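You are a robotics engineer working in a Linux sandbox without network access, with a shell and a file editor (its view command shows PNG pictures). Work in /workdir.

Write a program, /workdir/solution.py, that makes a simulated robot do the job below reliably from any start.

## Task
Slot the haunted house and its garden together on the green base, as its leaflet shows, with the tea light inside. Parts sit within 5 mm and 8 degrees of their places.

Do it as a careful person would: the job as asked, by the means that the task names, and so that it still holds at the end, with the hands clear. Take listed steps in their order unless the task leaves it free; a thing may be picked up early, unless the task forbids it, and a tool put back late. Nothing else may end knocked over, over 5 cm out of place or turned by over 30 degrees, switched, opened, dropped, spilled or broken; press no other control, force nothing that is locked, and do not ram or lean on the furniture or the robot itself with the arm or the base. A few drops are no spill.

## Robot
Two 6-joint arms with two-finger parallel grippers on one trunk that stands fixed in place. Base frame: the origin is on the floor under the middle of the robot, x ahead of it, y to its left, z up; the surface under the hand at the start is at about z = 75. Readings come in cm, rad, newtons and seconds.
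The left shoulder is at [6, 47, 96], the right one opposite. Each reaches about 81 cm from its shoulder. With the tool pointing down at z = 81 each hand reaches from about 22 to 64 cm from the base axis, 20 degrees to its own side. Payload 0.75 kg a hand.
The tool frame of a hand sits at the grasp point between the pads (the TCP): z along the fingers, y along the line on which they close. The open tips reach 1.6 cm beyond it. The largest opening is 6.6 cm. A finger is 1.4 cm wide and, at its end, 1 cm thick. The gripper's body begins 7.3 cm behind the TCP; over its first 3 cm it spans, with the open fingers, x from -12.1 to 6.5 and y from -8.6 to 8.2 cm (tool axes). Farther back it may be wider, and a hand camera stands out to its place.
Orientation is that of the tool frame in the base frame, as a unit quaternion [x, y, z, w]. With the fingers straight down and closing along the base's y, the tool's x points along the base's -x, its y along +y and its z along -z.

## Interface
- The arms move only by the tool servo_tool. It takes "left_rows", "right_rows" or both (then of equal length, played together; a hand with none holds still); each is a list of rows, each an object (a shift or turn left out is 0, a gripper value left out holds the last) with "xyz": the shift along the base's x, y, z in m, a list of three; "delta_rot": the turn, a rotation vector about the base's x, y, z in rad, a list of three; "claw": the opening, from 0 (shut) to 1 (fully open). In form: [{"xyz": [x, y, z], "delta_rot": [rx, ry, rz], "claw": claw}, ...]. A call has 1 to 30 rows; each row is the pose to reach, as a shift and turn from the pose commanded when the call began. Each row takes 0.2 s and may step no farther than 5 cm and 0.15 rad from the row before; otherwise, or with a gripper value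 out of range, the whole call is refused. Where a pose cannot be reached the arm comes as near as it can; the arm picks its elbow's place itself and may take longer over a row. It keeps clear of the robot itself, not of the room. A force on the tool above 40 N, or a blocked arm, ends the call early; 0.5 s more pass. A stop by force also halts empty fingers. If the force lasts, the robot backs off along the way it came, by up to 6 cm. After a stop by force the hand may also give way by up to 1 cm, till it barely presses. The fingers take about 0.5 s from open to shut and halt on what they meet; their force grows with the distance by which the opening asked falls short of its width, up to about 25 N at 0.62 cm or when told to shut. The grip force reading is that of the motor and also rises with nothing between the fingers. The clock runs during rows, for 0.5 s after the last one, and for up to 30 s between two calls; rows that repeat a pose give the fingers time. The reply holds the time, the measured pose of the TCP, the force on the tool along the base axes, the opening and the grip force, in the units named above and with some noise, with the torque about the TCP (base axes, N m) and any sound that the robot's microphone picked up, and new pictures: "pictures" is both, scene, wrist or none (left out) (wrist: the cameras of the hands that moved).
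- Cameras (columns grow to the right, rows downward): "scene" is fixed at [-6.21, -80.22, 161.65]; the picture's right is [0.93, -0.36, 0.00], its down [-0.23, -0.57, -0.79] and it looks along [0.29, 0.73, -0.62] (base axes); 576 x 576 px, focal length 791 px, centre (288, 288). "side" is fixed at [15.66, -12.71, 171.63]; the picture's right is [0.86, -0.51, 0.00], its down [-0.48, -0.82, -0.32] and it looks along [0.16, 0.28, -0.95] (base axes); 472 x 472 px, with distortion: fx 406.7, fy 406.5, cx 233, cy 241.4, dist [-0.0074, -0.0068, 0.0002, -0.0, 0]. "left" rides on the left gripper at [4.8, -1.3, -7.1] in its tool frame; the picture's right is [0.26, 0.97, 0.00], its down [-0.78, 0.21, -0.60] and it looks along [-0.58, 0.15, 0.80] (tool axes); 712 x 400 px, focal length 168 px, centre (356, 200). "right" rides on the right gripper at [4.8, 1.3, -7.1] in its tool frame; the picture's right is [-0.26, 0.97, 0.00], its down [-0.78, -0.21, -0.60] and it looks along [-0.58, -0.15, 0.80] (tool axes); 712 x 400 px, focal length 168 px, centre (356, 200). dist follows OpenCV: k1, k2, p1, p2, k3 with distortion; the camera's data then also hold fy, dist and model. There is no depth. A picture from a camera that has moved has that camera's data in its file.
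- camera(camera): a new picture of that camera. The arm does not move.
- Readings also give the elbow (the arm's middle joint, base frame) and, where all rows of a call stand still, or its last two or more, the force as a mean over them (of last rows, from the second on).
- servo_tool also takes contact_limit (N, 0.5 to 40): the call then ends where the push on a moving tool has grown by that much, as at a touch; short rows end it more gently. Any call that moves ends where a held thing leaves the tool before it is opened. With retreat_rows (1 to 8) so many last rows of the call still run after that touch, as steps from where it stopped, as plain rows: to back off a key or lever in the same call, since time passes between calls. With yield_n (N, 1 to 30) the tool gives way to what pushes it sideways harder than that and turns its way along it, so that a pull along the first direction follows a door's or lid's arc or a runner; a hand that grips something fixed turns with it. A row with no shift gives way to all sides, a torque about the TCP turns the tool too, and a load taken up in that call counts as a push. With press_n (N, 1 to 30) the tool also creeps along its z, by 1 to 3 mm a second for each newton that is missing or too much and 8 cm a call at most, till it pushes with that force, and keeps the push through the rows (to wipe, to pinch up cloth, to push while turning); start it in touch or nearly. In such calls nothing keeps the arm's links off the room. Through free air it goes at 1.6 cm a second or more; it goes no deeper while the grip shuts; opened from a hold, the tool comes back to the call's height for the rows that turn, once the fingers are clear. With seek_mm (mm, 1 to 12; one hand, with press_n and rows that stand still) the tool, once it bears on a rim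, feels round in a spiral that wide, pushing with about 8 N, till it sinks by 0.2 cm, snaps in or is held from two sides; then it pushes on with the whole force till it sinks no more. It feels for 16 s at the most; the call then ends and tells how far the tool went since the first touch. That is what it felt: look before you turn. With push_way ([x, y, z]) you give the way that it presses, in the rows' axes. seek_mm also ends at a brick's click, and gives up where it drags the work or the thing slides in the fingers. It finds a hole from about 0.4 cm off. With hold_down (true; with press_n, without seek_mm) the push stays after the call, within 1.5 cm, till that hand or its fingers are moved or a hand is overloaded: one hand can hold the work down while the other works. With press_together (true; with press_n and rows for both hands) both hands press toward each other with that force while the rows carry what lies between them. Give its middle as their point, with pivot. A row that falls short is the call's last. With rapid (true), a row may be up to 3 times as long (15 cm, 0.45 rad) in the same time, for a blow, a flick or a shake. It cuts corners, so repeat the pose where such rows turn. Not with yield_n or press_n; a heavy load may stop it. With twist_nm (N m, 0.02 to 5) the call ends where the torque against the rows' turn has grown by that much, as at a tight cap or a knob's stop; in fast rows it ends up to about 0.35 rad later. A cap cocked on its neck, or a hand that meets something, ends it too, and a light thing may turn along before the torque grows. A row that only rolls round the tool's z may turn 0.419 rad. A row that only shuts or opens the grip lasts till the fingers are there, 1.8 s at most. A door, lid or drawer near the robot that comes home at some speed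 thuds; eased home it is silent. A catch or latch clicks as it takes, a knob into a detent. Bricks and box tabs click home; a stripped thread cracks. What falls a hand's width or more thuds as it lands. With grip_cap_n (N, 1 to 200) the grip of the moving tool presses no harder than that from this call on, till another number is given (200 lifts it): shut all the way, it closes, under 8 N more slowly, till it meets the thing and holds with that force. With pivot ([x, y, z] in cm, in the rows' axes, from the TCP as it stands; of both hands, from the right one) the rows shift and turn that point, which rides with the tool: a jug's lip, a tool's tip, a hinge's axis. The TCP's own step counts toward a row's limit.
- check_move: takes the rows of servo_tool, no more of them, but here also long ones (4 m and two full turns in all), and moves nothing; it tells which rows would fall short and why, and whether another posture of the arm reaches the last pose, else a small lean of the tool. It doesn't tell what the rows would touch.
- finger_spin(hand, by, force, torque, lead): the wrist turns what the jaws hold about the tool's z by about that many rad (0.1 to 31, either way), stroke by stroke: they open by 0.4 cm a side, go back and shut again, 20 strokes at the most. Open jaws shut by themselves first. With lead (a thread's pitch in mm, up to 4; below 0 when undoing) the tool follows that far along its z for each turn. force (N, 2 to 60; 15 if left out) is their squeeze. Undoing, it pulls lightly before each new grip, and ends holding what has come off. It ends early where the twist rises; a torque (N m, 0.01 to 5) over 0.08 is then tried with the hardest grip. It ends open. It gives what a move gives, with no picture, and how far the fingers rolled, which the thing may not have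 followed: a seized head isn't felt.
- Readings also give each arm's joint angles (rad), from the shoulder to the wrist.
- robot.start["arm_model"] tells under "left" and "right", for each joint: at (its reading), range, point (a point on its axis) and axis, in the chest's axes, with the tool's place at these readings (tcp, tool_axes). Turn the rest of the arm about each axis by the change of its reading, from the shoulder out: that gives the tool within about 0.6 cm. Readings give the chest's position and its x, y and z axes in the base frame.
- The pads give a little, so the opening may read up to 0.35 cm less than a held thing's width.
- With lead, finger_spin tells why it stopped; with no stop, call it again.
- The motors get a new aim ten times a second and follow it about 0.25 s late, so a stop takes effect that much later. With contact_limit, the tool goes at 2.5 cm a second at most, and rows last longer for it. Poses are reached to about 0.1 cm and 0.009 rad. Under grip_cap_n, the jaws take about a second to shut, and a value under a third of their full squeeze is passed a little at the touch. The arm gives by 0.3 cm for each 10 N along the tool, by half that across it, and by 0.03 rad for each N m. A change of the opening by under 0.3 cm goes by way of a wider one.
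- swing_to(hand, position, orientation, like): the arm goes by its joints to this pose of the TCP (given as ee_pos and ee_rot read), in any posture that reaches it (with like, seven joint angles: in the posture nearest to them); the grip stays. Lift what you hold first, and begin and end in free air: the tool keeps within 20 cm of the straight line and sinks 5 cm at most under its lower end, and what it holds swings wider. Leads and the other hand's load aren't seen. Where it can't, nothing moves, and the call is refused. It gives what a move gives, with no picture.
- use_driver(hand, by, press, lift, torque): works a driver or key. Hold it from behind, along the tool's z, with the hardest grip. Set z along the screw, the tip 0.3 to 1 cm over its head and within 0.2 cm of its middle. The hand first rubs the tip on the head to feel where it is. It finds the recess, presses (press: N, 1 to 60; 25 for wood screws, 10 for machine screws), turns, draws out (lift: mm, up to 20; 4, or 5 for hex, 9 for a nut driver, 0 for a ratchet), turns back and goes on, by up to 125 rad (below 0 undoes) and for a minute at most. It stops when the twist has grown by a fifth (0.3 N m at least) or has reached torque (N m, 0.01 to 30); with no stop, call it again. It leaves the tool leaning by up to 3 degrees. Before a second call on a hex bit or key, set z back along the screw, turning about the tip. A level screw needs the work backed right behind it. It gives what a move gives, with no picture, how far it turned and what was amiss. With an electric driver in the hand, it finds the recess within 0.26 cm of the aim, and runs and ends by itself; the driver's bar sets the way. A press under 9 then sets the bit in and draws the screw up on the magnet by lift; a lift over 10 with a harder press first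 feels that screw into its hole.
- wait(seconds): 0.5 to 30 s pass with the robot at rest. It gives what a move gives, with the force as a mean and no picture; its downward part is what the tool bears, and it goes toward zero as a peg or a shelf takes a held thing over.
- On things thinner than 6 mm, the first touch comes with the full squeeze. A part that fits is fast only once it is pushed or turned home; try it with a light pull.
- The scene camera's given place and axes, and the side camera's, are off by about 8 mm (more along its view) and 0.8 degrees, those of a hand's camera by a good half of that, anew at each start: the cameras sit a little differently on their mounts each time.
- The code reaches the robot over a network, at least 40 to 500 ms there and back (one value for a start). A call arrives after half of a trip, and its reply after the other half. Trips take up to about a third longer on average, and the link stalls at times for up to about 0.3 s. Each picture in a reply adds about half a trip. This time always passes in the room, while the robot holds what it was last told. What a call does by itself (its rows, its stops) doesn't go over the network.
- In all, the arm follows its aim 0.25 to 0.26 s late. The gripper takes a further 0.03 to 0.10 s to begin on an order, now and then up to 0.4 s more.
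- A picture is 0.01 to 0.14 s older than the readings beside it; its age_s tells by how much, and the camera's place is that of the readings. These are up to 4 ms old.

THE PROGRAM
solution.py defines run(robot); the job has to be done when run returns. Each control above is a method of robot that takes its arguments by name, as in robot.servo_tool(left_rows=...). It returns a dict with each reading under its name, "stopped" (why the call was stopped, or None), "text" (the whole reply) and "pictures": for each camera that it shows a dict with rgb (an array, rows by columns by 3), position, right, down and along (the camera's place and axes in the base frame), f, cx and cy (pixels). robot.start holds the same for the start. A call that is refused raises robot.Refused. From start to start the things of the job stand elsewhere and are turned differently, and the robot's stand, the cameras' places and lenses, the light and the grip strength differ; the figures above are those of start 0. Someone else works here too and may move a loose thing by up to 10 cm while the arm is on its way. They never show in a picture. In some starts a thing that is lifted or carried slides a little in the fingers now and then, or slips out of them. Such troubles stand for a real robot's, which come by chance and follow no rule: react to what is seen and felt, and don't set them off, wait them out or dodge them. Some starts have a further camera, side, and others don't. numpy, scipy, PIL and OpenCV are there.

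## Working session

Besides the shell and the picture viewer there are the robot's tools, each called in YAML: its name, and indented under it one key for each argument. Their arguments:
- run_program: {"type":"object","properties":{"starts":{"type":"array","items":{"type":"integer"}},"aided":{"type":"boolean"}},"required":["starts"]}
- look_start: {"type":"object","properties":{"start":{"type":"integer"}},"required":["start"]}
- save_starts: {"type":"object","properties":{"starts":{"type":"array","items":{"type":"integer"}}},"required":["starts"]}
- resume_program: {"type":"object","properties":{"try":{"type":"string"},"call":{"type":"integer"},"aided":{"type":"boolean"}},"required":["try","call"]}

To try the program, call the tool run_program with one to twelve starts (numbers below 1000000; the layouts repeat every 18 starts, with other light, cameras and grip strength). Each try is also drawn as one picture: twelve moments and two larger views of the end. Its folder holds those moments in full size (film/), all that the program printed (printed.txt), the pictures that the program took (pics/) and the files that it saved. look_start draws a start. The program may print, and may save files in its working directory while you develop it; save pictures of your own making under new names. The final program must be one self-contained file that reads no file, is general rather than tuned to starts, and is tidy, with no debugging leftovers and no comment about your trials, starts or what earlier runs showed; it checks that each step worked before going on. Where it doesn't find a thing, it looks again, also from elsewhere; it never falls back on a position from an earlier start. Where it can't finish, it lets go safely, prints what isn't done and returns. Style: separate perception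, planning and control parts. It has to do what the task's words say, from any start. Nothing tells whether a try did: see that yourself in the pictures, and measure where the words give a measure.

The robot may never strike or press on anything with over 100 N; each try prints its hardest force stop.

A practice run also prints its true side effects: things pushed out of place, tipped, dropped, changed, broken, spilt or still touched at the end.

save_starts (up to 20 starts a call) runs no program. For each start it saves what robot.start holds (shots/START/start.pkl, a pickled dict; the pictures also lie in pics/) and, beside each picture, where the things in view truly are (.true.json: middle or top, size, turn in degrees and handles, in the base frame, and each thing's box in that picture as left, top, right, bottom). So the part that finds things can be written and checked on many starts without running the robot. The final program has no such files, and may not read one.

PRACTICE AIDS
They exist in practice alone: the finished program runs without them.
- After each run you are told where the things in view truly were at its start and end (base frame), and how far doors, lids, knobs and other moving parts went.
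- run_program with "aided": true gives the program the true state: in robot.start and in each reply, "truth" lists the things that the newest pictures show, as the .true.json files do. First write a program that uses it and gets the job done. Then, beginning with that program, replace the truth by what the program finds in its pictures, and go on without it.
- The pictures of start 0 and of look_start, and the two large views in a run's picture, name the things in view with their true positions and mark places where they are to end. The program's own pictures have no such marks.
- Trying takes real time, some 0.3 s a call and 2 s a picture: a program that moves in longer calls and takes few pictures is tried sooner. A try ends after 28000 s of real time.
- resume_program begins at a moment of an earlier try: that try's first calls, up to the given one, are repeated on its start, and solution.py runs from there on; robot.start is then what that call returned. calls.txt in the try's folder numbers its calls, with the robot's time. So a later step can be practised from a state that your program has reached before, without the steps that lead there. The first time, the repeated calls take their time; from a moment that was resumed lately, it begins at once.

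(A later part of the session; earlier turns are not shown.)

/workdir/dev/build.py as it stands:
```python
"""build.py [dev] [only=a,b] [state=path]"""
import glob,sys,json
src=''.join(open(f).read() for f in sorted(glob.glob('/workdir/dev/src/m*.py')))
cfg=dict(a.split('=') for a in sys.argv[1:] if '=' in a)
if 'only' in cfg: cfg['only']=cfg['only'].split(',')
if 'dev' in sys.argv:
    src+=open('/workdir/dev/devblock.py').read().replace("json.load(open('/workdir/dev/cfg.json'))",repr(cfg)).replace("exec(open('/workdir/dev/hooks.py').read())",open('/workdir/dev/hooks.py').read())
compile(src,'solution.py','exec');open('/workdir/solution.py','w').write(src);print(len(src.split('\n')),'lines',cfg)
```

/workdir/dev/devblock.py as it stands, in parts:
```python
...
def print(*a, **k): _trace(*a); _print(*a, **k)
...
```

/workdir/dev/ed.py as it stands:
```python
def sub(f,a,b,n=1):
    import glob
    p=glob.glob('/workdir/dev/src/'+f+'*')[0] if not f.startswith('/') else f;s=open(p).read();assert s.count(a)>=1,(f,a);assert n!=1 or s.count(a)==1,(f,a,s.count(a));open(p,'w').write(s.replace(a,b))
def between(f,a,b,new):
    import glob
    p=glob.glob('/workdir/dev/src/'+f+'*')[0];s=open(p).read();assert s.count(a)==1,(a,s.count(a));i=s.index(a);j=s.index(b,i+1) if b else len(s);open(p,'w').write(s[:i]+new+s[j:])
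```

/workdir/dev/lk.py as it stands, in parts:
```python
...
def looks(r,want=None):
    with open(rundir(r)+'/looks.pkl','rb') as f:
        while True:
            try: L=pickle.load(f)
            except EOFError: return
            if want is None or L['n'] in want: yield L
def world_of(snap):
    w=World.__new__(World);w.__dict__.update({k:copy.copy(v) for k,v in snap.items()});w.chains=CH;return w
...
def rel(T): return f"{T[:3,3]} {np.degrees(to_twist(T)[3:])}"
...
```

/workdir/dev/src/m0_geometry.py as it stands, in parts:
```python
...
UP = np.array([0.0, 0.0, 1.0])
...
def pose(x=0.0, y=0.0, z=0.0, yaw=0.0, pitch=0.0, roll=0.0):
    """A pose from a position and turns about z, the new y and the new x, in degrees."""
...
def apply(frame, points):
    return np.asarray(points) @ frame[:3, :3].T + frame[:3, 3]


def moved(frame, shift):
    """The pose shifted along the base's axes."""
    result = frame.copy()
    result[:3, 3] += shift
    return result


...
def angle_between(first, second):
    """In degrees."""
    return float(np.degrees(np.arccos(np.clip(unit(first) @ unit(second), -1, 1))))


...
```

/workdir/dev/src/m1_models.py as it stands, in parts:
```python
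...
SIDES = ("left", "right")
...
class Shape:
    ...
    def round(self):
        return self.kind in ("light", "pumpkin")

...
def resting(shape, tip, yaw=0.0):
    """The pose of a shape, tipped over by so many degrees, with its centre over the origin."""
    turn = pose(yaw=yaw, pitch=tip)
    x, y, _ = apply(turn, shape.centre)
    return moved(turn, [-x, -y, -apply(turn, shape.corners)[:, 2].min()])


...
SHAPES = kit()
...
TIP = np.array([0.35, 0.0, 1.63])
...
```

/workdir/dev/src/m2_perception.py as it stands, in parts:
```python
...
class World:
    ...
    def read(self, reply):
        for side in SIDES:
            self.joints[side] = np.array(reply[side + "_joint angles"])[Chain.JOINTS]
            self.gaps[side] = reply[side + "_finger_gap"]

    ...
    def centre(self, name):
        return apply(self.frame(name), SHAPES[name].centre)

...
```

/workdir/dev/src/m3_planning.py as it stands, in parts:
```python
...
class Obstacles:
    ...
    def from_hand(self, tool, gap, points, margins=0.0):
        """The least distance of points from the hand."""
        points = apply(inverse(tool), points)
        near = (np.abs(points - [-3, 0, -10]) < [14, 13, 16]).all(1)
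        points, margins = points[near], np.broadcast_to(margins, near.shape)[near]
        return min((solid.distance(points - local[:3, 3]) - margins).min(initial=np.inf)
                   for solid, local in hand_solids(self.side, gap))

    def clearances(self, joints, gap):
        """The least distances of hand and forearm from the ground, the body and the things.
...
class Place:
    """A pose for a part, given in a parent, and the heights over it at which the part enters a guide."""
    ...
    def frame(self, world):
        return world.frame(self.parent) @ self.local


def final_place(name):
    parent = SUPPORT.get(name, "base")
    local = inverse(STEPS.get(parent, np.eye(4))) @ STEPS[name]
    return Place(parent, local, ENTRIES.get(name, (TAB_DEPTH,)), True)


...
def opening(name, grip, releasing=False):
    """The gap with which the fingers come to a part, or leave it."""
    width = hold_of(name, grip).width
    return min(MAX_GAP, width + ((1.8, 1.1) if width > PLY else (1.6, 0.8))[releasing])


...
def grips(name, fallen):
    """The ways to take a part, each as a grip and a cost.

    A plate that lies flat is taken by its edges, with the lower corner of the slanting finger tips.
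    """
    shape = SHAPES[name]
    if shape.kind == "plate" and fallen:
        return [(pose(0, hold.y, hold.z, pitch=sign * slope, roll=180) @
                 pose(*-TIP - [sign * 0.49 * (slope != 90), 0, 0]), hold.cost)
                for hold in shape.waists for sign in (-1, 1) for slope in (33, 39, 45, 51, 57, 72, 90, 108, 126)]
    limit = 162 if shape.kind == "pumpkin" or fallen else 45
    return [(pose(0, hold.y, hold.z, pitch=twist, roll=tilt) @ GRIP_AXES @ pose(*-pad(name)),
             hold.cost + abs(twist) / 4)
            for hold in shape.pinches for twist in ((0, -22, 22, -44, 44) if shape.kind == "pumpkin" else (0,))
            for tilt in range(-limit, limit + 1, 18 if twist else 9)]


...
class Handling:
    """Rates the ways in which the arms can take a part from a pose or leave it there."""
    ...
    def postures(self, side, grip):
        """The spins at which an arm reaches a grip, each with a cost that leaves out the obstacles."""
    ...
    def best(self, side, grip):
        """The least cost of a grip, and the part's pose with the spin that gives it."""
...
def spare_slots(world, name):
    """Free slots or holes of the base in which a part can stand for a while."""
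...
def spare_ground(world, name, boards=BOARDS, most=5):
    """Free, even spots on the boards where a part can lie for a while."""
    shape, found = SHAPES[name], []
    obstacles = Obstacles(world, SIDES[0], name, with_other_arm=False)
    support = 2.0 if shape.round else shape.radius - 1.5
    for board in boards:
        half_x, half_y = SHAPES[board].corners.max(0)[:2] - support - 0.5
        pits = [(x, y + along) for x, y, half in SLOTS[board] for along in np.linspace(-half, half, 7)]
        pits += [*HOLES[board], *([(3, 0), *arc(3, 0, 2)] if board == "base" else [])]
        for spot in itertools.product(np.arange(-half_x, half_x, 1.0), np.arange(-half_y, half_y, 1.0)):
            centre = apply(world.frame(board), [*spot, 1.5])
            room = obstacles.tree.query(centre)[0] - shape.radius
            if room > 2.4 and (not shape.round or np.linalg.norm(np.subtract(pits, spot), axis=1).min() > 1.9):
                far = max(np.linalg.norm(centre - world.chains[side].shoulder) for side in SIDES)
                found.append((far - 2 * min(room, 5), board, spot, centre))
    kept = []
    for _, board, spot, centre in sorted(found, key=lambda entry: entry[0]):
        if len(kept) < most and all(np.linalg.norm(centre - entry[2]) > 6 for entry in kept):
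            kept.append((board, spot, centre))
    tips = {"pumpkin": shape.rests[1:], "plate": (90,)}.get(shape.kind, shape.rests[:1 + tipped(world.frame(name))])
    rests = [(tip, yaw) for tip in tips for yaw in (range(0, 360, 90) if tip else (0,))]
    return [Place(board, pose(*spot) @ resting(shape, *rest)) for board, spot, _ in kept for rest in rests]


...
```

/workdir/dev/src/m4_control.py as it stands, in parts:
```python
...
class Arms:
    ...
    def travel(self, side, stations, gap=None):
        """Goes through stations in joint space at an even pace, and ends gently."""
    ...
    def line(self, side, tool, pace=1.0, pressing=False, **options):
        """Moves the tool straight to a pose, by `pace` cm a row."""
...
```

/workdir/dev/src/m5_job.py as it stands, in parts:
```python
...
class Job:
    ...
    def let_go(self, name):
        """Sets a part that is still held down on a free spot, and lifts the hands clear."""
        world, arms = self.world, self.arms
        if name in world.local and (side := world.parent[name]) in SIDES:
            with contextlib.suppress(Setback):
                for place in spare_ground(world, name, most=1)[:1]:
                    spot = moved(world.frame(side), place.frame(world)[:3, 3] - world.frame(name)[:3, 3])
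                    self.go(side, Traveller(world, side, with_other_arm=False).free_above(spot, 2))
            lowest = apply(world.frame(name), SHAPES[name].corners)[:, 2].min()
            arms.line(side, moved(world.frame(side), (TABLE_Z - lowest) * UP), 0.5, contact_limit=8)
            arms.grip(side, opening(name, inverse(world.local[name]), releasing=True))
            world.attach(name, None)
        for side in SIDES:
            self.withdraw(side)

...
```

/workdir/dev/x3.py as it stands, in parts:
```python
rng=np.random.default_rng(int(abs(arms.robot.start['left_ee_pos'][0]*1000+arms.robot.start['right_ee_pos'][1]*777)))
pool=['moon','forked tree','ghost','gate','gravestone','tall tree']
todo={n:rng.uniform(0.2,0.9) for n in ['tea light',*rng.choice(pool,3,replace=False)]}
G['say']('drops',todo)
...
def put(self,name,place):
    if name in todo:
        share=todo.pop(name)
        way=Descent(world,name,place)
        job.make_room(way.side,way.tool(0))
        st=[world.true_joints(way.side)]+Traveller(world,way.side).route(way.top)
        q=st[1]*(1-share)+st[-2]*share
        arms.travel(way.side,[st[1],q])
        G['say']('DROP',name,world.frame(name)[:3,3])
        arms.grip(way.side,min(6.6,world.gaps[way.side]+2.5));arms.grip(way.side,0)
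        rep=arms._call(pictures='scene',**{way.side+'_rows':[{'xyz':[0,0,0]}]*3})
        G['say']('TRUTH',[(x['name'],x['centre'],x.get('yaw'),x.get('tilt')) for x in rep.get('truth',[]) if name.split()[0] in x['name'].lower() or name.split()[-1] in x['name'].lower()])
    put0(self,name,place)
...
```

```bash
cd /workdir; for r in 36 38 51; do echo "#### $r"; grep -nE "^[a-z ]+: |=====|STOP|TEXT|DROP|TRUTH|\] take|\] put| find .* True" runs/023_start$r/trace.txt | sed -n '/=====/,$p' | cut -c1-190; done
```

```text
#### 36
29:[15 64s] ===== tea light 
30:[15 64s] take tea light left lean 9 pinch [ 0.   -0.08  1.11] at [46.17  1.82 75.06] tilt 0 -> base True
39:[29 92s] DROP tea light [40.25  5.04 80.25]
42:[32 96s] TRUTH []
43:[32 96s] put tea light left base True [ 3.  -0.  -0.4]
44:tea light: it is not in the fingers
48:[37 105s]    find tea light 2 True None [40.49  4.9  76.54] [ 0.   -0.04 -2.59] tilt 0 2.0s
49:[37 105s] take tea light left lean 9 pinch [0.   0.08 1.11] at [40.49  4.9  76.54] tilt 0 -> base True
58:[49 127s] put tea light left base True [ 3.   0.  -0.4]
73:[72 162s] ===== forked tree 
74:[72 162s] take forked tree left lean 36 pinch [0.  0.  3.4] at [44.58 -9.16 76.44] tilt 0 -> base True
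82:[84 184s] put forked tree left base True [ 4.3 10.   0. ]
97:[100 217s] ===== tall tree 
98:[100 217s] take tall tree right lean 9 pinch [0.  0.  7.4] at [ 44.83 -17.74  75.4 ] tilt 0 -> base False
107:[111 244s] DROP tall tree [38.85 -9.52 87.79]
108:[112 246s]    TEXT heard: thud
111:[114 248s] TRUTH [('forked tree', [37.2, 18.3, 80.9], 88.0, 3), ('tall tree', [35.9, -10.0, 80.4], -90.0, 46)]
112:[114 248s] put tall tree right base False [-7.4 -7.8 -1. ]
113:tall tree: it is not in the fingers
158:[172 431s]    find tall tree 2 True None [41.3  -8.67 76.54] [ 106.29   32.9  -108.75] tilt 89 4.8s
171:[188 489s]    find tall tree 2 True None [40.57 -9.89 76.28] [ 30.3   82.39 -34.43] tilt 86 4.1s
179:tall tree: it was not found
181:[196 523s] ===== ghost 
182:[196 523s] take ghost right lean 0 pinch [0.  0.  3.6] at [ 40.51 -17.5   76.49] tilt 0 -> base True
190:[207 549s] DROP ghost [ 39.4  -11.34  86.81]
193:[210 553s] TRUTH [('plywood ghost', [38.0, -14.8, 76.6], 22.0, 90)]
194:[210 553s] put ghost right base True [  1.  -10.3   0. ]
195:ghost: it is not in the fingers
215:[237 645s]    find ghost 2 True None [ 37.5  -12.19  76.62] [ 52.44  78.6  -51.22] tilt 90 4.6s
218:[242 662s]    find ghost 2 True None [ 37.4  -12.21  76.44] [ 52.31  78.45 -51.6 ] tilt 90 4.4s
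219:[242 662s] take ghost right lean 0 pinch [0.  0.  2.1] at [ 37.4  -12.21  76.44] tilt 90 -> base False
229:[254 694s] put ghost right base False [-4.13 -8.93  0.15]
242:[269 732s] take ghost left lean 0 pinch [0.  0.  2.1] at [28.73 -0.28 76.65] tilt 90 -> base False
253:[281 764s] put ghost left base False [-6.43  8.37  0.15]
266:[295 793s] take ghost left lean 0 pinch [0.  0.  2.1] at [26.23 16.6  76.69] tilt 90 -> base False
276:ghost: the fingers did not shut on it
280:[314 839s]    find ghost 2 True base [25.92 16.41 76.69] [ 64.01  72.64 -62.72] tilt 90 4.8s
281:[314 839s] take ghost left lean 1 pinch [0.  0.  4.3] at [25.92 16.41 76.69] tilt 90 -> base False
291:ghost: no way was found to put it down
293:ghost: no way was found to put it down
295:ghost: no way was found to put it down
297:ghost: no way was found to put it down
298:[332 884s]    STOP stopped in row 9 (left hand): the force on the tool changed by as much as was asked; the commanded pose now li
299:[332 884s]    TEXT left hand out of reach, approached as far as the arm can: row 9 (row 9: the arm would meet the robot's body; short by 0.4 cm and 0.0 rad)
303:[334 887s] ===== moon 
304:[334 887s] take moon right lean 0 pinch [0.  0.  8.6] at [ 48.81 -13.29  76.51] tilt 0 -> base True
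313:[350 914s] DROP moon [44.66 -6.71 80.6 ]
316:[353 918s] TRUTH [('plywood moon', [44.3, -7.4, 82.5], -91.0, 0)]
317:[353 918s] put moon right base True [  6.4 -10.3   0. ]
318:moon: it is not in the fingers
322:[358 927s]    find moon 2 True None [44.48 -6.75 77.59] [  -0.25    0.24 -179.01] tilt 0 7.1s
323:[358 927s] take moon right lean 18 pinch [0.  0.  8.6] at [44.48 -6.75 77.59] tilt 0 -> base True
332:[368 953s] put moon right base True [  6.4 -10.3   0. ]
#### 38
36:[22 92s] ===== tea light 
37:[22 92s] take tea light left lean 27 pinch [ 0.   -0.23  1.15] at [52.74  2.22 75.07] tilt 0 -> base True
46:[40 129s] DROP tea light [43.06  9.51 80.06]
49:[43 134s] TRUTH []
50:[43 134s] put tea light left base True [ 3.   0.  -0.4]
52:tea light: it is not in the fingers
56:[50 152s]    find tea light 2 True None [42.79  9.44 76.54] [ 0.03 -0.02 -1.14] tilt 0 2.4s
57:[50 152s] take tea light left lean 0 pinch [0.  0.  0.8] at [42.79  9.44 76.54] tilt 0 -> base True
66:[63 181s] put tea light left base True [ 3.   0.  -0.4]
81:[82 218s] ===== forked tree 
82:[82 218s] take forked tree right lean 9 pinch [ 0.   -1.75  6.3 ] at [49.84 -9.65 76.44] tilt 0 -> base False
91:[97 251s] put forked tree right base False [-7.4 -7.8  0. ]
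113:[131 318s] take forked tree left lean 0 pinch [0.  0.  3.4] at [31.82  2.44 76.43] tilt 0 -> base True
122:[142 346s] put forked tree left base True [ 4.3 10.  -0. ]
136:[162 388s] ===== tall tree 
137:[162 388s] take tall tree right lean 9 pinch [0.  0.  7.4] at [ 49.95 -18.25  75.39] tilt 0 -> base False
146:[175 424s] DROP tall tree [ 45.08 -10.22  82.66]
149:[178 428s] TRUTH [('forked tree', [41.1, 21.3, 80.9], -85.0, 0), ('tall tree', [44.4, -10.3, 81.9], -88.0, 0)]
150:[178 428s] put tall tree right base False [-7.4 -7.8 -1. ]
151:tall tree: it is not in the fingers
156:[184 447s]    find tall tree 2 True None [ 45.14 -10.21  76.39] [-0.19 -0.32  3.21] tilt 0 3.6s
157:[184 447s] take tall tree left lean 36 pinch [0.  2.2 6.8] at [ 45.14 -10.21  76.39] tilt 0 -> forked tree True
166:[195 473s] put tall tree left forked tree True [0. 0. 0.]
187:[234 540s] ===== gravestone 
188:[234 540s] take gravestone left lean 36 pinch [0. 0. 2.] at [41.49 -9.71 76.46] tilt 0 -> base True
198:[246 572s] DROP gravestone [36.35  9.37 85.58]
201:[249 577s] TRUTH [('plywood gravestone', [32.7, 10.0, 77.9], 12.0, 90)]
202:[249 577s] put gravestone left base True [-2.8 10.   0. ]
203:gravestone: it is not in the fingers
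258:gravestone: it was not found
260:[320 848s] ===== moon 
261:[320 848s] take moon right lean 27 pinch [0.  0.  8.6] at [ 54.16 -13.81  76.48] tilt 0 -> base True
269:[330 874s] DROP moon [51.23 -7.1  80.45]
272:[333 879s] TRUTH [('plywood moon', [50.5, -7.5, 82.6], -88.0, 2)]
273:[333 879s] put moon right base True [  6.4 -10.3   0. ]
274:moon: it is not in the fingers
279:[339 896s]    find moon 2 True None [51.19 -6.82 77.48] [ 2.32 -0.57  3.13] tilt 2 4.5s
280:[339 896s] take moon right lean 20 pinch [0.  0.  8.6] at [51.19 -6.82 77.48] tilt 2 -> base True
289:[349 920s] put moon right base True [  6.4 -10.3   0. ]
#### 51
45:[35 119s] ===== tea light 
46:[35 119s] take tea light left lean 18 pinch [ 0.   -0.15  1.12] at [48.8  -0.22 75.04] tilt 0 -> base True
55:[50 145s] DROP tea light [43.8   4.7  79.31]
58:[53 149s] TRUTH []
59:[53 149s] put tea light left base True [ 3.   0.  -0.4]
60:tea light: it is not in the fingers
64:[58 158s]    find tea light 2 True None [43.06  5.77 74.99] [-0.03 -0.03  2.63] tilt 0 2.5s
65:[58 158s] take tea light left lean 0 pinch [0.  0.  0.8] at [43.06  5.77 74.99] tilt 0 -> base True
74:[71 184s] put tea light left base True [ 3.   0.  -0.4]
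88:[89 215s] ===== forked tree 
89:[89 215s] take forked tree left lean 36 pinch [0.  0.  3.4] at [44.42 -9.32 76.44] tilt 0 -> base True
97:[100 242s] DROP forked tree [40.59  8.02 84.84]
100:[103 246s] TRUTH [('forked tree', [33.7, 6.1, 76.6], 93.0, 90), ('tall tree', [44.2, -18.4, 80.9], -90.0, 0)]
101:[103 246s] put forked tree left base True [ 4.3 10.   0. ]
102:forked tree: it is not in the fingers
109:[112 267s]    find forked tree 2 True None [38.16  6.86 76.68] [ 125.81    3.33 -125.11] tilt 90 4.7s
113:[118 286s]    find forked tree 2 True None [38.21  6.74 76.58] [ 125.1     2.32 -125.48] tilt 90 5.1s
114:[118 286s] take forked tree left lean 1 pinch [0.  0.  3.5] at [38.21  6.74 76.58] tilt 90 -> base False
124:forked tree: no way was found to put it down
126:forked tree: no way was found to put it down
128:forked tree: no way was found to put it down
130:forked tree: no way was found to put it down
132:forked tree: no way was found to put it down
134:forked tree: no way was found to put it down
136:forked tree: no way was found to put it down
137:[141 335s]    STOP stopped in row 13 (left hand): the force on the tool changed by as much as was asked; the commanded pose now l
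141:[143 338s] ===== tall tree 
142:[143 338s] take tall tree right lean 45 pinch [ 0.  -2.2  6.8] at [ 44.49 -17.96  75.42] tilt 0 -> forked tree True
151:[155 364s] DROP tall tree [ 34.64 -12.16  83.18]
154:[158 368s] TRUTH [('forked tree', [18.5, 4.9, 80.2], 90.0, 17), ('tall tree', [26.6, -1.9, 76.6], 31.0, 90)]
155:[158 368s] put tall tree right forked tree True [0. 0. 0.]
156:tall tree: it is not in the fingers
161:[165 390s]    find tall tree 2 True None [29.69 -6.29 76.56] [-92.07  49.19  90.92] tilt 90 4.4s
162:[165 390s] take tall tree left lean 2 pinch [0.  0.  4.6] at [29.69 -6.29 76.56] tilt 90 -> base False
174:tall tree: no way was found to put it down
176:tall tree: no way was found to put it down
178:tall tree: no way was found to put it down
180:tall tree: no way was found to put it down
182:tall tree: no way was found to put it down
184:tall tree: no way was found to put it down
186:tall tree: no way was found to put it down
187:[192 443s]    TEXT left hand out of reach, approached as far as the arm can: row 10 (row 10: the arm would meet the robot's body; short by 0.4 cm and 0.0 rad)
188:[193 445s]    TEXT left hand out of reach, approached as far as the arm can: row 4 (row 4: the arm would meet the robot's body; short by 0.7 cm and 0.0 rad)
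190:[194 448s]    TEXT heard: thud
193:[195 450s] ===== moon 
194:[195 450s] take moon right lean 9 pinch [0.  0.  8.6] at [ 48.66 -13.53  76.49] tilt 0 -> base True
202:[206 468s] DROP moon [45.35 -5.64 80.16]
205:[209 471s] TRUTH [('plywood moon', [45.0, 0.0, 77.0], -89.0, 85)]
206:[209 471s] put moon right base True [  6.4 -10.3   0. ]
207:moon: it is not in the fingers
243:[255 625s]    find moon 2 True None [46.27 -4.36 75.11] [-67.14  70.17  66.66] tilt 90 4.7s
268:moon: it was not found
```

```bash
cd /workdir; sed -n '108,140p' runs/023_start51/trace.txt | cut -c1-220; cat > dev/q6.py <<'EOF'
import sys;sys.path.insert(0,'dev')
from lk import *
run,n,name=sys.argv[1],int(sys.argv[2]),sys.argv[3]
L=[l for l in looks(run) if l['n']<=n][-1];w=world_of(L['after']);print(L['n'],w.parent[name],rel(w.frame(name)))
src=Handling(w,name,w.frame(name),True);goal=Handling(w,name,final_place(name).frame(w),False)
for side in SIDES:
    for g,c in grips(name,True):
        T=src.frame@g;lean=angle_between(T[:3,2],-UP)
        if lean>53: continue
        ps=src.postures(side,g)
        if not ps: print(side,'lean %.0f'%lean,apply(g,TIP),'unreach');continue
        cl=src.obstacles[side].clearances(ps[0][1],opening(name,g))
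        own=src.obstacles[side].from_hand(ps[0][2]@g,opening(name,g),src.own)
        print(side,'lean %.0f'%lean,apply(g,TIP),'src %.1f'%src.best(side,g)[0],cl,'own %.2f'%own,'goal %.1f'%goal.best(side,g)[0],len(goal.postures(side,g)),[round(Handling(w,name,p.frame(w),True).best(side,g)[0],1) for p in spare_slots(w,name)[:4]] if np.isfinite(src.best(side,g)[0]) else '')
EOF
python3 dev/q6.py 23.51 121 "forked tree"
```

```text
[112 267s]    look l: base (449, 0.82) 
[112 267s]    find forked tree 2 True None [38.16  6.86 76.68] [ 125.81    3.33 -125.11] tilt 90 4.7s
[112 267s] park right
[116 282s]    look l: base (373, 0.78) 
[118 286s]    look l: base (367, 0.81) 
[118 286s]    find forked tree 2 True None [38.21  6.74 76.58] [ 125.1     2.32 -125.48] tilt 90 5.1s
[118 286s] take forked tree left lean 1 pinch [0.  0.  3.5] at [38.21  6.74 76.58] tilt 90 -> base False
[120 300s]    look l: base (490, 0.86) F (235, 0.79)  in base [ 6.69 -6.99  0.15] [ 123.72    3.51 -127.91] 
[121 302s]     settle 1 calls -> 0.4 [ 0.14  0.02 -0.05] [-0.24  0.08  0.2 ]
[122 304s]     line True asked [-0.14  0.01 -0.93] got [-0.13  0.13 -0.71] force [1.2, -0.7, 1.6] gap 3.4
[123 304s]    look l: base (393, 0.87) F (364, 0.67)  in base [ 6.69 -6.97  0.17] [ 125.2     4.11 -126.55] 
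[127 308s]     settle 4 calls -> 1.1 [-0.06  0.1  -0.17] [-0.25 -0.32 -0.17]
[128 309s]     line True asked [ 0.   0.  -0.2] got [-0.   -0.02 -0.05] force [-3.3, 3.5, 6.0] gap 3.34
[129 310s]   grip -> 0.00 gap 1.61 force 33.4
[131 313s]     line True asked [0.  0.  1.6] got [ 0.08 -0.05  1.34] force [-0.2, -0.6, -2.5] gap 1.61
[133 315s]    look l: base (421, 0.84) F (356, 0.62)  in base [ 7.16 -7.52  4.05] [ 128.1     1.74 -123.18] tip [ 0.43 -0.02  3.57] lean 92 True [('l', 'garden rack', (261, 0.24)), ('l', 'moon', (150, 0.07))]
forked tree: no way was found to put it down
[134 317s]    look l: base (417, 0.78) F (343, 0.63)  in base [ 7.17 -7.58  4.31] [ 128.73    1.23 -121.81] tip [ 0.52 -0.03  3.56] lean 93 True 
forked tree: no way was found to put it down
[135 319s]    look l: base (415, 0.8) F (342, 0.63)  in base [ 7.2  -7.61  4.29] [ 127.84    0.62 -122.1 ] tip [ 0.49 -0.03  3.57] lean 92 True 
forked tree: no way was found to put it down
[136 320s]    look l: base (429, 0.79) F (362, 0.61)  in base [ 7.23 -7.64  4.3 ] [ 127.21    0.08 -122.24] tip [ 0.47 -0.03  3.57] lean 92 True 
forked tree: no way was found to put it down
[137 323s]    look l: base (428, 0.8) F (353, 0.6)  in base [ 7.24 -7.66  4.38] [ 126.83   -0.88 -121.66] tip [ 0.49 -0.04  3.57] lean 92 True 
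forked tree: no way was found to put it down
[138 326s]    look l: base (441, 0.81) F (360, 0.61)  in base [ 7.25 -7.71  4.51] [ 127.39   -0.89 -121.32] tip [ 0.52 -0.04  3.56] lean 92 True 
forked tree: no way was found to put it down
[139 328s]    look l: base (431, 0.8) F (350, 0.62)  in base [ 7.25 -7.75  4.65] [ 128.62   -0.74 -120.55] tip [ 0.56 -0.05  3.56] lean 93 True 
forked tree: no way was found to put it down
[141 335s]    STOP stopped in row 13 (left hand): the force on the tool changed by as much as was asked; the commanded pose now l
[141 335s]     line False asked [  0.     0.   -11.91] got [-0.33  0.09 -5.05] force [1.3, -1.4, -0.6] gap 1.61
[142 336s]   grip -> 2.70 gap 2.73 force 0.0
forked tree -> False
120 None [38.19  6.79 76.62] [ 123.48    3.87 -128.  ]
left lean 49 [0.38 0.   3.81] src inf [-0.48  1.23  2.61] own 0.09 goal inf 2 
left lean 43 [0.35 0.   3.85] src inf [-0.41  2.77  2.59] own 0.20 goal 17.4 2 
left lean 37 [0.31 0.   3.88] src inf [-0.33  3.79  2.58] own 0.30 goal 22.9 2 
left lean 31 [0.27 0.   3.91] src inf [-0.25  5.43  2.56] own 0.41 goal inf 0 
left lean 16 [0.15 0.   3.97] src 13.5 [-0.01  7.47  2.53] own 0.49 goal inf 0 [inf, inf, inf, inf]
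left lean 2 [0.  0.  3.5] src 4.4 [ 0.24 11.15  2.51] own 0.71 goal inf 0 [inf, inf, inf, inf]
left lean 20 [-0.15  0.    3.97] src 4.4 [ 0.26 13.68  2.49] own 0.54 goal inf 0 [inf, inf, inf, inf]
left lean 38 [-0.29  0.    3.9 ] unreach
left lean 49 [0.38 0.   2.51] src inf [-0.53  2.07  2.29] own 0.46 goal inf 2 
left lean 43 [0.35 0.   2.55] src inf [-0.46  3.04  2.31] own 0.66 goal inf 2 
left lean 37 [0.31 0.   2.58] src inf [-0.38  4.79  2.32] own 0.76 goal inf 2 
left lean 31 [0.27 0.   2.61] src inf [-0.29  6.06  2.34] own 0.85 goal inf 0 
left lean 16 [0.15 0.   2.67] src 15.0 [-0.06  8.77  2.39] own 0.87 goal inf 0 [inf, inf, inf, inf]
left lean 2 [0.  0.  2.2] src 5.9 [ 0.2  12.45  2.48] own 0.87 goal inf 0 [inf, inf, inf, inf]
left lean 20 [-0.15  0.    2.67] src 5.9 [ 0.22 14.98  2.59] own 0.88 goal inf 0 [inf, inf, inf, inf]
left lean 38 [-0.29  0.    2.6 ] unreach
right lean 49 [0.38 0.   3.81] src inf [-0.49  1.42  2.62] own 0.09 goal inf 0 
right lean 43 [0.35 0.   3.85] src inf [-0.41  2.94  2.6 ] own 0.20 goal inf 0 
right lean 37 [0.31 0.   3.88] src inf [-0.33  3.96  2.59] own 0.30 goal inf 0 
right lean 31 [0.27 0.   3.91] src inf [-0.25  5.26  2.57] own 0.41 goal inf 0 
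right lean 16 [0.15 0.   3.97] src 13.7 [-0.01  7.31  2.54] own 0.49 goal inf 0 [inf, inf, inf, inf]
right lean 2 [0.  0.  3.5] unreach
right lean 20 [-0.15  0.    3.97] unreach
right lean 38 [-0.29  0.    3.9 ] unreach
right lean 49 [0.38 0.   2.51] src inf [-0.53  2.2   2.31] own 0.46 goal inf 0 
right lean 43 [0.35 0.   2.55] src inf [-0.46  3.17  2.32] own 0.66 goal inf 0 
right lean 37 [0.31 0.   2.58] src inf [-0.38  4.79  2.33] own 0.76 goal inf 0 
right lean 31 [0.27 0.   2.61] src inf [-0.29  6.06  2.34] own 0.85 goal inf 0 
right lean 16 [0.15 0.   2.67] src 15.5 [-0.06  8.6   2.4 ] own 0.87 goal inf 0 [inf, inf, inf, inf]
right lean 2 [0.  0.  2.2] unreach
right lean 20 [-0.15  0.    2.67] unreach
right lean 38 [-0.29  0.    2.6 ] unreach
```

```bash
cd /workdir; cat > /tmp/e.py <<'EOF'
import sys;sys.path.insert(0,'/workdir/dev')
from ed import *
sub('m3','''                 pose(*-TIP - [sign * 0.49 * (slope != 90), 0, 0]), hold.cost)''','''                 pose(*[0.49 * sign * np.sign(90 - slope), 0, 0] - TIP), hold.cost)''')
sub('m3','''    rests = [(tip, yaw) for tip in tips for yaw in (range(0, 360, 90) if tip else (0,))]
    return [Place(board, pose(*spot) @ resting(shape, *rest)) for board, spot, _ in kept for rest in rests]
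''','''    rests = [resting(shape, tip, yaw) for tip in tips for yaw in (range(0, 360, 90) if tip else (0,))]
    finger_room = 0.3 * (shape.kind == "plate")
    return [Place(board, pose(*spot, finger_room) @ rest) for board, spot, _ in kept for rest in rests]
''')
sub('m5','''                    spot = moved(world.frame(side), place.frame(world)[:3, 3] - world.frame(name)[:3, 3])
''','''                    spot = moved(world.frame(side), apply(place.frame(world), SHAPES[name].centre) - world.centre(name))
''')
EOF
python3 /tmp/e.py; python3 dev/build.py dev exp=/workdir/dev/x3.py; python3 dev/q6.py 23.51 121 "forked tree" | head -18; python3 dev/q6.py 23.36 268 "ghost" | grep -v unreach
```

```text
2693 lines {'exp': '/workdir/dev/x3.py'}
120 None [38.19  6.79 76.62] [ 123.48    3.87 -128.  ]
left lean 49 [-0.38  0.    3.19] src 8.1 [0.26 1.98 2.61] own 0.63 goal 9.7 2 [np.float64(2.5), np.float64(2.5), np.float64(10.7), np.float64(2.5)]
left lean 43 [-0.35  0.    3.15] src 7.2 [0.26 3.49 2.59] own 0.68 goal 17.4 2 [np.float64(3.3), np.float64(3.3), inf, np.float64(5.6)]
left lean 37 [-0.31  0.    3.12] src 6.4 [0.26 5.11 2.58] own 0.78 goal inf 2 [np.float64(8.4), np.float64(4.8), inf, inf]
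left lean 31 [-0.27  0.    3.09] src 5.7 [0.26 6.27 2.56] own 0.78 goal inf 0 [inf, inf, inf, inf]
left lean 16 [-0.15  0.    3.03] src 4.4 [0.26 8.42 2.53] own 0.83 goal inf 0 [inf, inf, inf, inf]
left lean 2 [0.  0.  3.5] src 4.4 [ 0.24 11.15  2.51] own 0.71 goal inf 0 [inf, inf, inf, inf]
left lean 20 [-0.15  0.    3.97] src 4.4 [ 0.26 13.68  2.49] own 0.54 goal inf 0 [inf, inf, inf, inf]
left lean 38 [-0.29  0.    3.9 ] unreach
left lean 49 [-0.38  0.    1.89] src 9.5 [0.21 2.72 2.29] own 0.81 goal inf 2 [np.float64(2.5), np.float64(2.5), inf, np.float64(2.5)]
left lean 43 [-0.35  0.    1.85] src 8.6 [0.21 3.76 2.31] own 0.80 goal inf 2 [np.float64(6.3), np.float64(3.3), inf, np.float64(17.7)]
left lean 37 [-0.31  0.    1.82] src 7.8 [0.21 5.57 2.32] own 0.81 goal inf 2 [inf, inf, inf, inf]
left lean 31 [-0.27  0.    1.79] src 7.1 [0.21 6.9  2.34] own 0.72 goal inf 0 [inf, inf, inf, inf]
left lean 16 [-0.15  0.    1.73] src 5.8 [0.22 9.71 2.39] own 0.71 goal inf 0 [inf, inf, inf, inf]
left lean 2 [0.  0.  2.2] src 5.9 [ 0.2  12.45  2.48] own 0.87 goal inf 0 [inf, inf, inf, inf]
left lean 20 [-0.15  0.    2.67] src 5.9 [ 0.22 14.98  2.59] own 0.88 goal inf 0 [inf, inf, inf, inf]
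left lean 38 [-0.29  0.    2.6 ] unreach
right lean 49 [-0.38  0.    3.19] src 8.1 [0.25 2.16 2.62] own 0.63 goal inf 0 [inf, inf, inf, inf]
265 right [28.7  -0.19 76.72] [-125.85    0.07  126.84]
left lean 51 [-0.38  0.    3.99] src inf [ 0.23 -5.37 22.31] own 0.61 goal inf 1 
left lean 45 [-0.35  0.    3.95] src inf [ 0.23 -5.13 22.26] own 0.55 goal inf 1 
left lean 39 [-0.31  0.    3.92] src inf [ 0.23 -4.23 22.22] own 0.47 goal inf 1 
left lean 33 [-0.27  0.    3.89] src inf [ 0.23 -3.24  8.3 ] own 0.40 goal inf 0 
left lean 18 [-0.15  0.    3.83] src inf [ 0.23 -1.06  7.16] own 0.19 goal inf 0 
left lean 1 [0.  0.  4.3] src 6.5 [0.23 0.85 6.12] own 0.45 goal inf 0 [inf, inf, inf, inf]
left lean 18 [-0.15  0.    4.77] src 5.2 [0.24 2.18 2.67] own 0.65 goal inf 0 [inf, inf, inf, inf]
left lean 36 [-0.29  0.    4.7 ] src 6.7 [0.24 5.87 2.14] own 0.47 goal inf 0 [inf, inf, inf, inf]
left lean 51 [-0.38  0.    1.79] src inf [ 0.21 -4.62 22.22] own 0.49 goal inf 1 
left lean 45 [-0.35  0.    1.75] src inf [ 0.21 -3.33  7.1 ] own 0.49 goal inf 1 
left lean 39 [-0.31  0.    1.72] src inf [ 0.21 -2.55  6.4 ] own 0.53 goal inf 1 
left lean 33 [-0.27  0.    1.69] src inf [ 0.21 -2.07  6.31] own 0.58 goal inf 0 
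left lean 18 [-0.15  0.    1.63] src inf [ 0.21 -0.4   6.16] own 0.63 goal inf 0 
left lean 1 [0.  0.  2.1] src 5.5 [0.21 1.68 4.56] own 0.48 goal inf 0 [inf, inf, inf, inf]
left lean 18 [-0.15  0.    2.57] src 5.8 [0.22 5.24 3.06] own 0.34 goal inf 0 [inf, inf, inf, inf]
right lean 51 [-0.38  0.    3.99] src inf [ 0.23 -4.14 18.92] own 0.61 goal inf 1 
right lean 45 [-0.35  0.    3.95] src inf [ 0.23 -3.32 19.96] own 0.55 goal inf 1 
right lean 39 [-0.31  0.    3.92] src inf [ 0.23 -3.05 20.4 ] own 0.47 goal inf 1 
right lean 33 [-0.27  0.    3.89] src inf [ 0.23 -2.67  8.3 ] own 0.40 goal inf 0 
right lean 18 [-0.15  0.    3.83] src inf [ 0.23 -0.52  7.16] own 0.19 goal inf 0 
right lean 1 [0.  0.  4.3] src 4.9 [0.23 1.63 6.12] own 0.45 goal inf 0 [inf, inf, inf, inf]
right lean 18 [-0.15  0.    4.77] src 5.2 [0.24 3.25 2.67] own 0.65 goal inf 0 [inf, inf, inf, inf]
right lean 36 [-0.29  0.    4.7 ] src 6.8 [0.24 5.88 2.14] own 0.47 goal inf 0 [inf, inf, inf, inf]
right lean 51 [-0.38  0.    1.79] src inf [ 0.21 -3.53 18.71] own 0.49 goal inf 1 
right lean 45 [-0.35  0.    1.75] src inf [ 0.21 -2.88  7.11] own 0.49 goal inf 1 
right lean 39 [-0.31  0.    1.72] src inf [ 0.21 -1.65  6.41] own 0.53 goal inf 1 
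right lean 33 [-0.27  0.    1.69] src inf [ 0.21 -0.48  6.31] own 0.58 goal inf 0 
right lean 18 [-0.15  0.    1.63] src 7.1 [0.21 0.93 6.16] own 0.63 goal inf 0 [inf, inf, inf, inf]
right lean 1 [0.  0.  2.1] src 5.5 [0.21 2.81 4.55] own 0.48 goal inf 0 [inf, inf, inf, inf]
right lean 18 [-0.15  0.    2.57] src 5.8 [0.22 5.3  3.06] own 0.34 goal inf 0 [inf, inf, inf, inf]
right lean 36 [-0.29  0.    2.5 ] src 7.4 [0.22 8.07 1.96] own 0.47 goal inf 0 [inf, inf, inf, inf]
```

```bash
cd /workdir; python3 - <<'EOF'
s=open('dev/x3.py').read()
s=s.replace("todo={n:rng.uniform(0.2,0.9) for n in ['tea light',*rng.choice(pool,3,replace=False)]}","todo={str(n):rng.uniform(0.55,0.95) for n in rng.choice(pool,3,replace=False)}")
s=s.replace("        arms.travel(way.side,[st[1],q])\n","        arms.travel(way.side,[st[1],q]);arms.line(way.side,moved(world.frame(way.side),[0,0,5]),2)\n")
open('dev/x3.py','w').write(s)
EOF
python3 dev/build.py dev exp=/workdir/dev/x3.py
```

```text
2693 lines {'exp': '/workdir/dev/x3.py'}
```

run_program:
  starts: [43,48,54]
  aided: true

```text
start 43: the program ran to its end; ended at 1309 s after 402 calls; force stops 0; side effects: none; picture: runs/024_start43/film.png
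truly, at the start (base frame, cm): slotted lawn base middle [37.3, 11.3, 75.7], turned -84.0 degrees; rear house wall middle [52.5, 34.5, 81.2], turned -90.0 degrees; door house wall middle [48.3, 34.5, 81.2], turned -90.0 degrees; short house wall middle [44.1, 34.5, 78.8], turned -90.0 degrees; short house wall middle [39.9, 34.5, 78.8], turned -90.0 degrees; plywood bat middle [40.8, -17.8, 77.2], turned -90.0 degrees; forked tree middle [49.2, -9.8, 80.9], turned -90.0 degrees; tall tree middle [49.2, -18.4, 80.9], turned -90.0 degrees; plywood moon middle [53.4, -14.0, 81.5], turned -90.0 degrees; plywood ghost middle [45.0, -18.0, 78.8], turned -90.0 degrees; plywood gravestone middle [40.8, -9.8, 77.9], turned -90.0 degrees; picket fence middle [35.7, 34.5, 77.4], turned -90.0 degrees; picket fence middle [31.5, 34.5, 77.4], turned -90.0 degrees; garden gate middle [45.0, -9.8, 78.3], turned -90.0 degrees; wooden pumpkin middle [56.9, -24.1, 76.8], turned 4.0 degrees; wooden pumpkin middle [29.4, -14.9, 76.4], turned -94.0 degrees
truly, at the end (base frame, cm): slotted lawn base middle [37.6, 11.3, 75.7], turned -84.0 degrees; rear house wall middle [52.5, 34.5, 81.2], turned -90.0 degrees; door house wall middle [48.3, 34.5, 81.2], turned -90.0 degrees; short house wall middle [44.1, 34.5, 78.8], turned -90.0 degrees; short house wall middle [39.9, 34.5, 78.8], turned -90.0 degrees; plywood bat middle [40.8, -17.8, 77.2], turned -90.0 degrees; forked tree middle [37.3, 8.4, 76.6], turned -41.0 degrees; tall tree middle [49.2, -18.4, 80.9], turned -90.0 degrees; plywood moon middle [38.8, 0.2, 76.6], turned -86.0 degrees; plywood ghost middle [45.0, -18.0, 78.8], turned -90.0 degrees; plywood gravestone middle [33.7, 21.0, 77.9], turned 96.0 degrees; picket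 fence middle [35.7, 34.5, 77.4], turned -90.0 degrees; picket fence middle [31.5, 34.5, 77.4], turned -90.0 degrees; garden gate middle [45.0, -9.8, 78.3], turned -90.0 degrees; wooden pumpkin middle [56.9, -24.1, 76.8], turned 4.0 degrees; wooden pumpkin middle [29.4, -14.9, 76.4], turned -94.0 degrees
forked tree: it is not in the fingers
forked tree: it has turned in the fingers
forked tree: no way was found to put it down
forked tree: no way was found to put it down
forked tree: no way was found to put it down
forked tree: no way was found to put it down
forked tree: no way was found to put it down
forked tree: no way was found to put it down
forked tree -> False
gravestone: it is not in the fingers
gravestone -> True
moon: it is not in the fingers
moon: the arm did not get through
moon: it was not found
moon -> False

start 48: the program ran to its end; ended at 716 s after 262 calls; force stops 0; side effects: house spire on the floor; picture: runs/024_start48/film.png
truly, at the start (base frame, cm): slotted lawn base middle [37.1, 15.4, 75.7], turned -89.0 degrees; rear house wall middle [52.5, 39.5, 81.2], turned -90.0 degrees; door house wall middle [48.3, 39.5, 81.2], turned -90.0 degrees; short house wall middle [44.1, 39.5, 78.8], turned -90.0 degrees; short house wall middle [39.9, 39.5, 78.8], turned -90.0 degrees; plywood bat middle [40.8, -12.8, 77.2], turned -90.0 degrees; forked tree middle [49.2, -4.8, 80.9], turned -90.0 degrees; tall tree middle [49.2, -13.4, 80.9], turned -90.0 degrees; plywood moon middle [53.4, -9.0, 81.5], turned -90.0 degrees; plywood ghost middle [45.0, -13.0, 78.8], turned -90.0 degrees; plywood gravestone middle [40.8, -4.8, 77.9], turned -90.0 degrees; picket fence middle [35.7, 39.5, 77.4], turned -90.0 degrees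; picket fence middle [31.5, 39.5, 77.4], turned -90.0 degrees; garden gate middle [45.0, -4.8, 78.3], turned -90.0 degrees; wooden pumpkin middle [29.0, -3.6, 76.8], turned 111.0 degrees; wooden pumpkin middle [29.1, -13.7, 76.8], turned 129.0 degrees
truly, at the end (base frame, cm): slotted lawn base middle [37.1, 15.4, 75.7], turned -89.0 degrees; rear house wall middle [52.5, 39.5, 81.2], turned -90.0 degrees; door house wall middle [48.3, 39.5, 81.2], turned -90.0 degrees; short house wall middle [44.1, 39.5, 78.8], turned -90.0 degrees; short house wall middle [39.9, 39.5, 78.8], turned -90.0 degrees; plywood bat middle [40.8, -12.8, 77.2], turned -90.0 degrees; forked tree middle [41.3, 25.4, 80.9], turned -89.0 degrees; tall tree middle [22.1, 1.4, 5.2], turned -2.0 degrees; plywood moon middle [53.4, -9.0, 81.5], turned -90.0 degrees; plywood ghost middle [45.0, -13.0, 78.8], turned -90.0 degrees; plywood gravestone middle [34.2, 25.4, 77.9], turned -89.0 degrees; picket fence middle [35.7, 39.5, 77.4], turned -90.0 degrees; picket fence middle [31.5, 39.5, 77.4], turned -90.0 degrees; garden gate middle [45.0, -4.8, 78.3], turned -90.0 degrees; wooden pumpkin middle [29.0, -3.6, 76.8], turned 111.0 degrees; wooden pumpkin middle [29.1, -13.7, 76.8], turned 129.0 degrees
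forked tree: it is not in the fingers
forked tree -> True
tall tree: it is not in the fingers
tall tree: it was not found
tall tree -> False
gravestone: it is not in the fingers
gravestone -> True

start 54: the program ran to its end; ended at 1014 s after 346 calls; force stops 0; side effects: house ghost on the floor; picture: runs/024_start54/film.png
truly, at the start (base frame, cm): slotted lawn base middle [32.9, 8.3, 75.7], turned -92.0 degrees; rear house wall middle [47.5, 34.5, 81.2], turned -90.0 degrees; door house wall middle [43.3, 34.5, 81.2], turned -90.0 degrees; short house wall middle [39.1, 34.5, 78.8], turned -90.0 degrees; short house wall middle [34.9, 34.5, 78.8], turned -90.0 degrees; plywood bat middle [35.8, -17.8, 77.2], turned -90.0 degrees; forked tree middle [44.2, -9.8, 80.9], turned -90.0 degrees; tall tree middle [44.2, -18.4, 80.9], turned -90.0 degrees; plywood moon middle [48.4, -14.0, 81.5], turned -90.0 degrees; plywood ghost middle [40.0, -18.0, 78.8], turned -90.0 degrees; plywood gravestone middle [35.8, -9.8, 77.9], turned -90.0 degrees; picket fence middle [30.7, 34.5, 77.4], turned -90.0 degrees; picket fence middle [26.5, 34.5, 77.4], turned -90.0 degrees; garden gate middle [40.0, -9.8, 78.3], turned -90.0 degrees; wooden pumpkin middle [51.8, 4.3, 76.8], turned -88.0 degrees; wooden pumpkin middle [26.4, -21.0, 76.8], turned 132.0 degrees
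truly, at the end (base frame, cm): slotted lawn base middle [32.9, 8.5, 75.7], turned -91.0 degrees; rear house wall middle [47.5, 34.5, 81.2], turned -90.0 degrees; door house wall middle [43.3, 34.5, 81.2], turned -90.0 degrees; short house wall middle [39.1, 34.5, 78.8], turned -90.0 degrees; short house wall middle [34.9, 34.5, 78.8], turned -90.0 degrees; plywood bat middle [35.8, -17.4, 77.4], turned -90.0 degrees; forked tree middle [37.2, 18.4, 80.9], turned 89.0 degrees; tall tree middle [37.3, 18.4, 81.9], turned 179.0 degrees; plywood moon middle [48.4, -14.0, 81.5], turned -90.0 degrees; plywood ghost middle [-7.3, -74.6, 0.1], turned -166.0 degrees; plywood gravestone middle [35.8, -9.8, 77.9], turned -90.0 degrees; picket fence middle [30.7, 34.5, 77.4], turned -90.0 degrees; picket fence middle [26.5, 34.5, 77.4], turned -90.0 degrees; garden gate middle [40.0, -9.8, 78.3], turned -90.0 degrees; wooden pumpkin middle [51.8, 4.3, 76.8], turned -88.0 degrees; wooden pumpkin middle [26.4, -21.0, 76.8], turned 132.0 degrees
forked tree: it is not in the fingers
forked tree: the arm did not get through
forked tree -> True
tall tree: it is not in the fingers
tall tree -> True
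ghost: it is not in the fingers
ghost: the fingers did not shut on it
ghost: the arm did not get through
ghost: it was not found
ghost -> False
```

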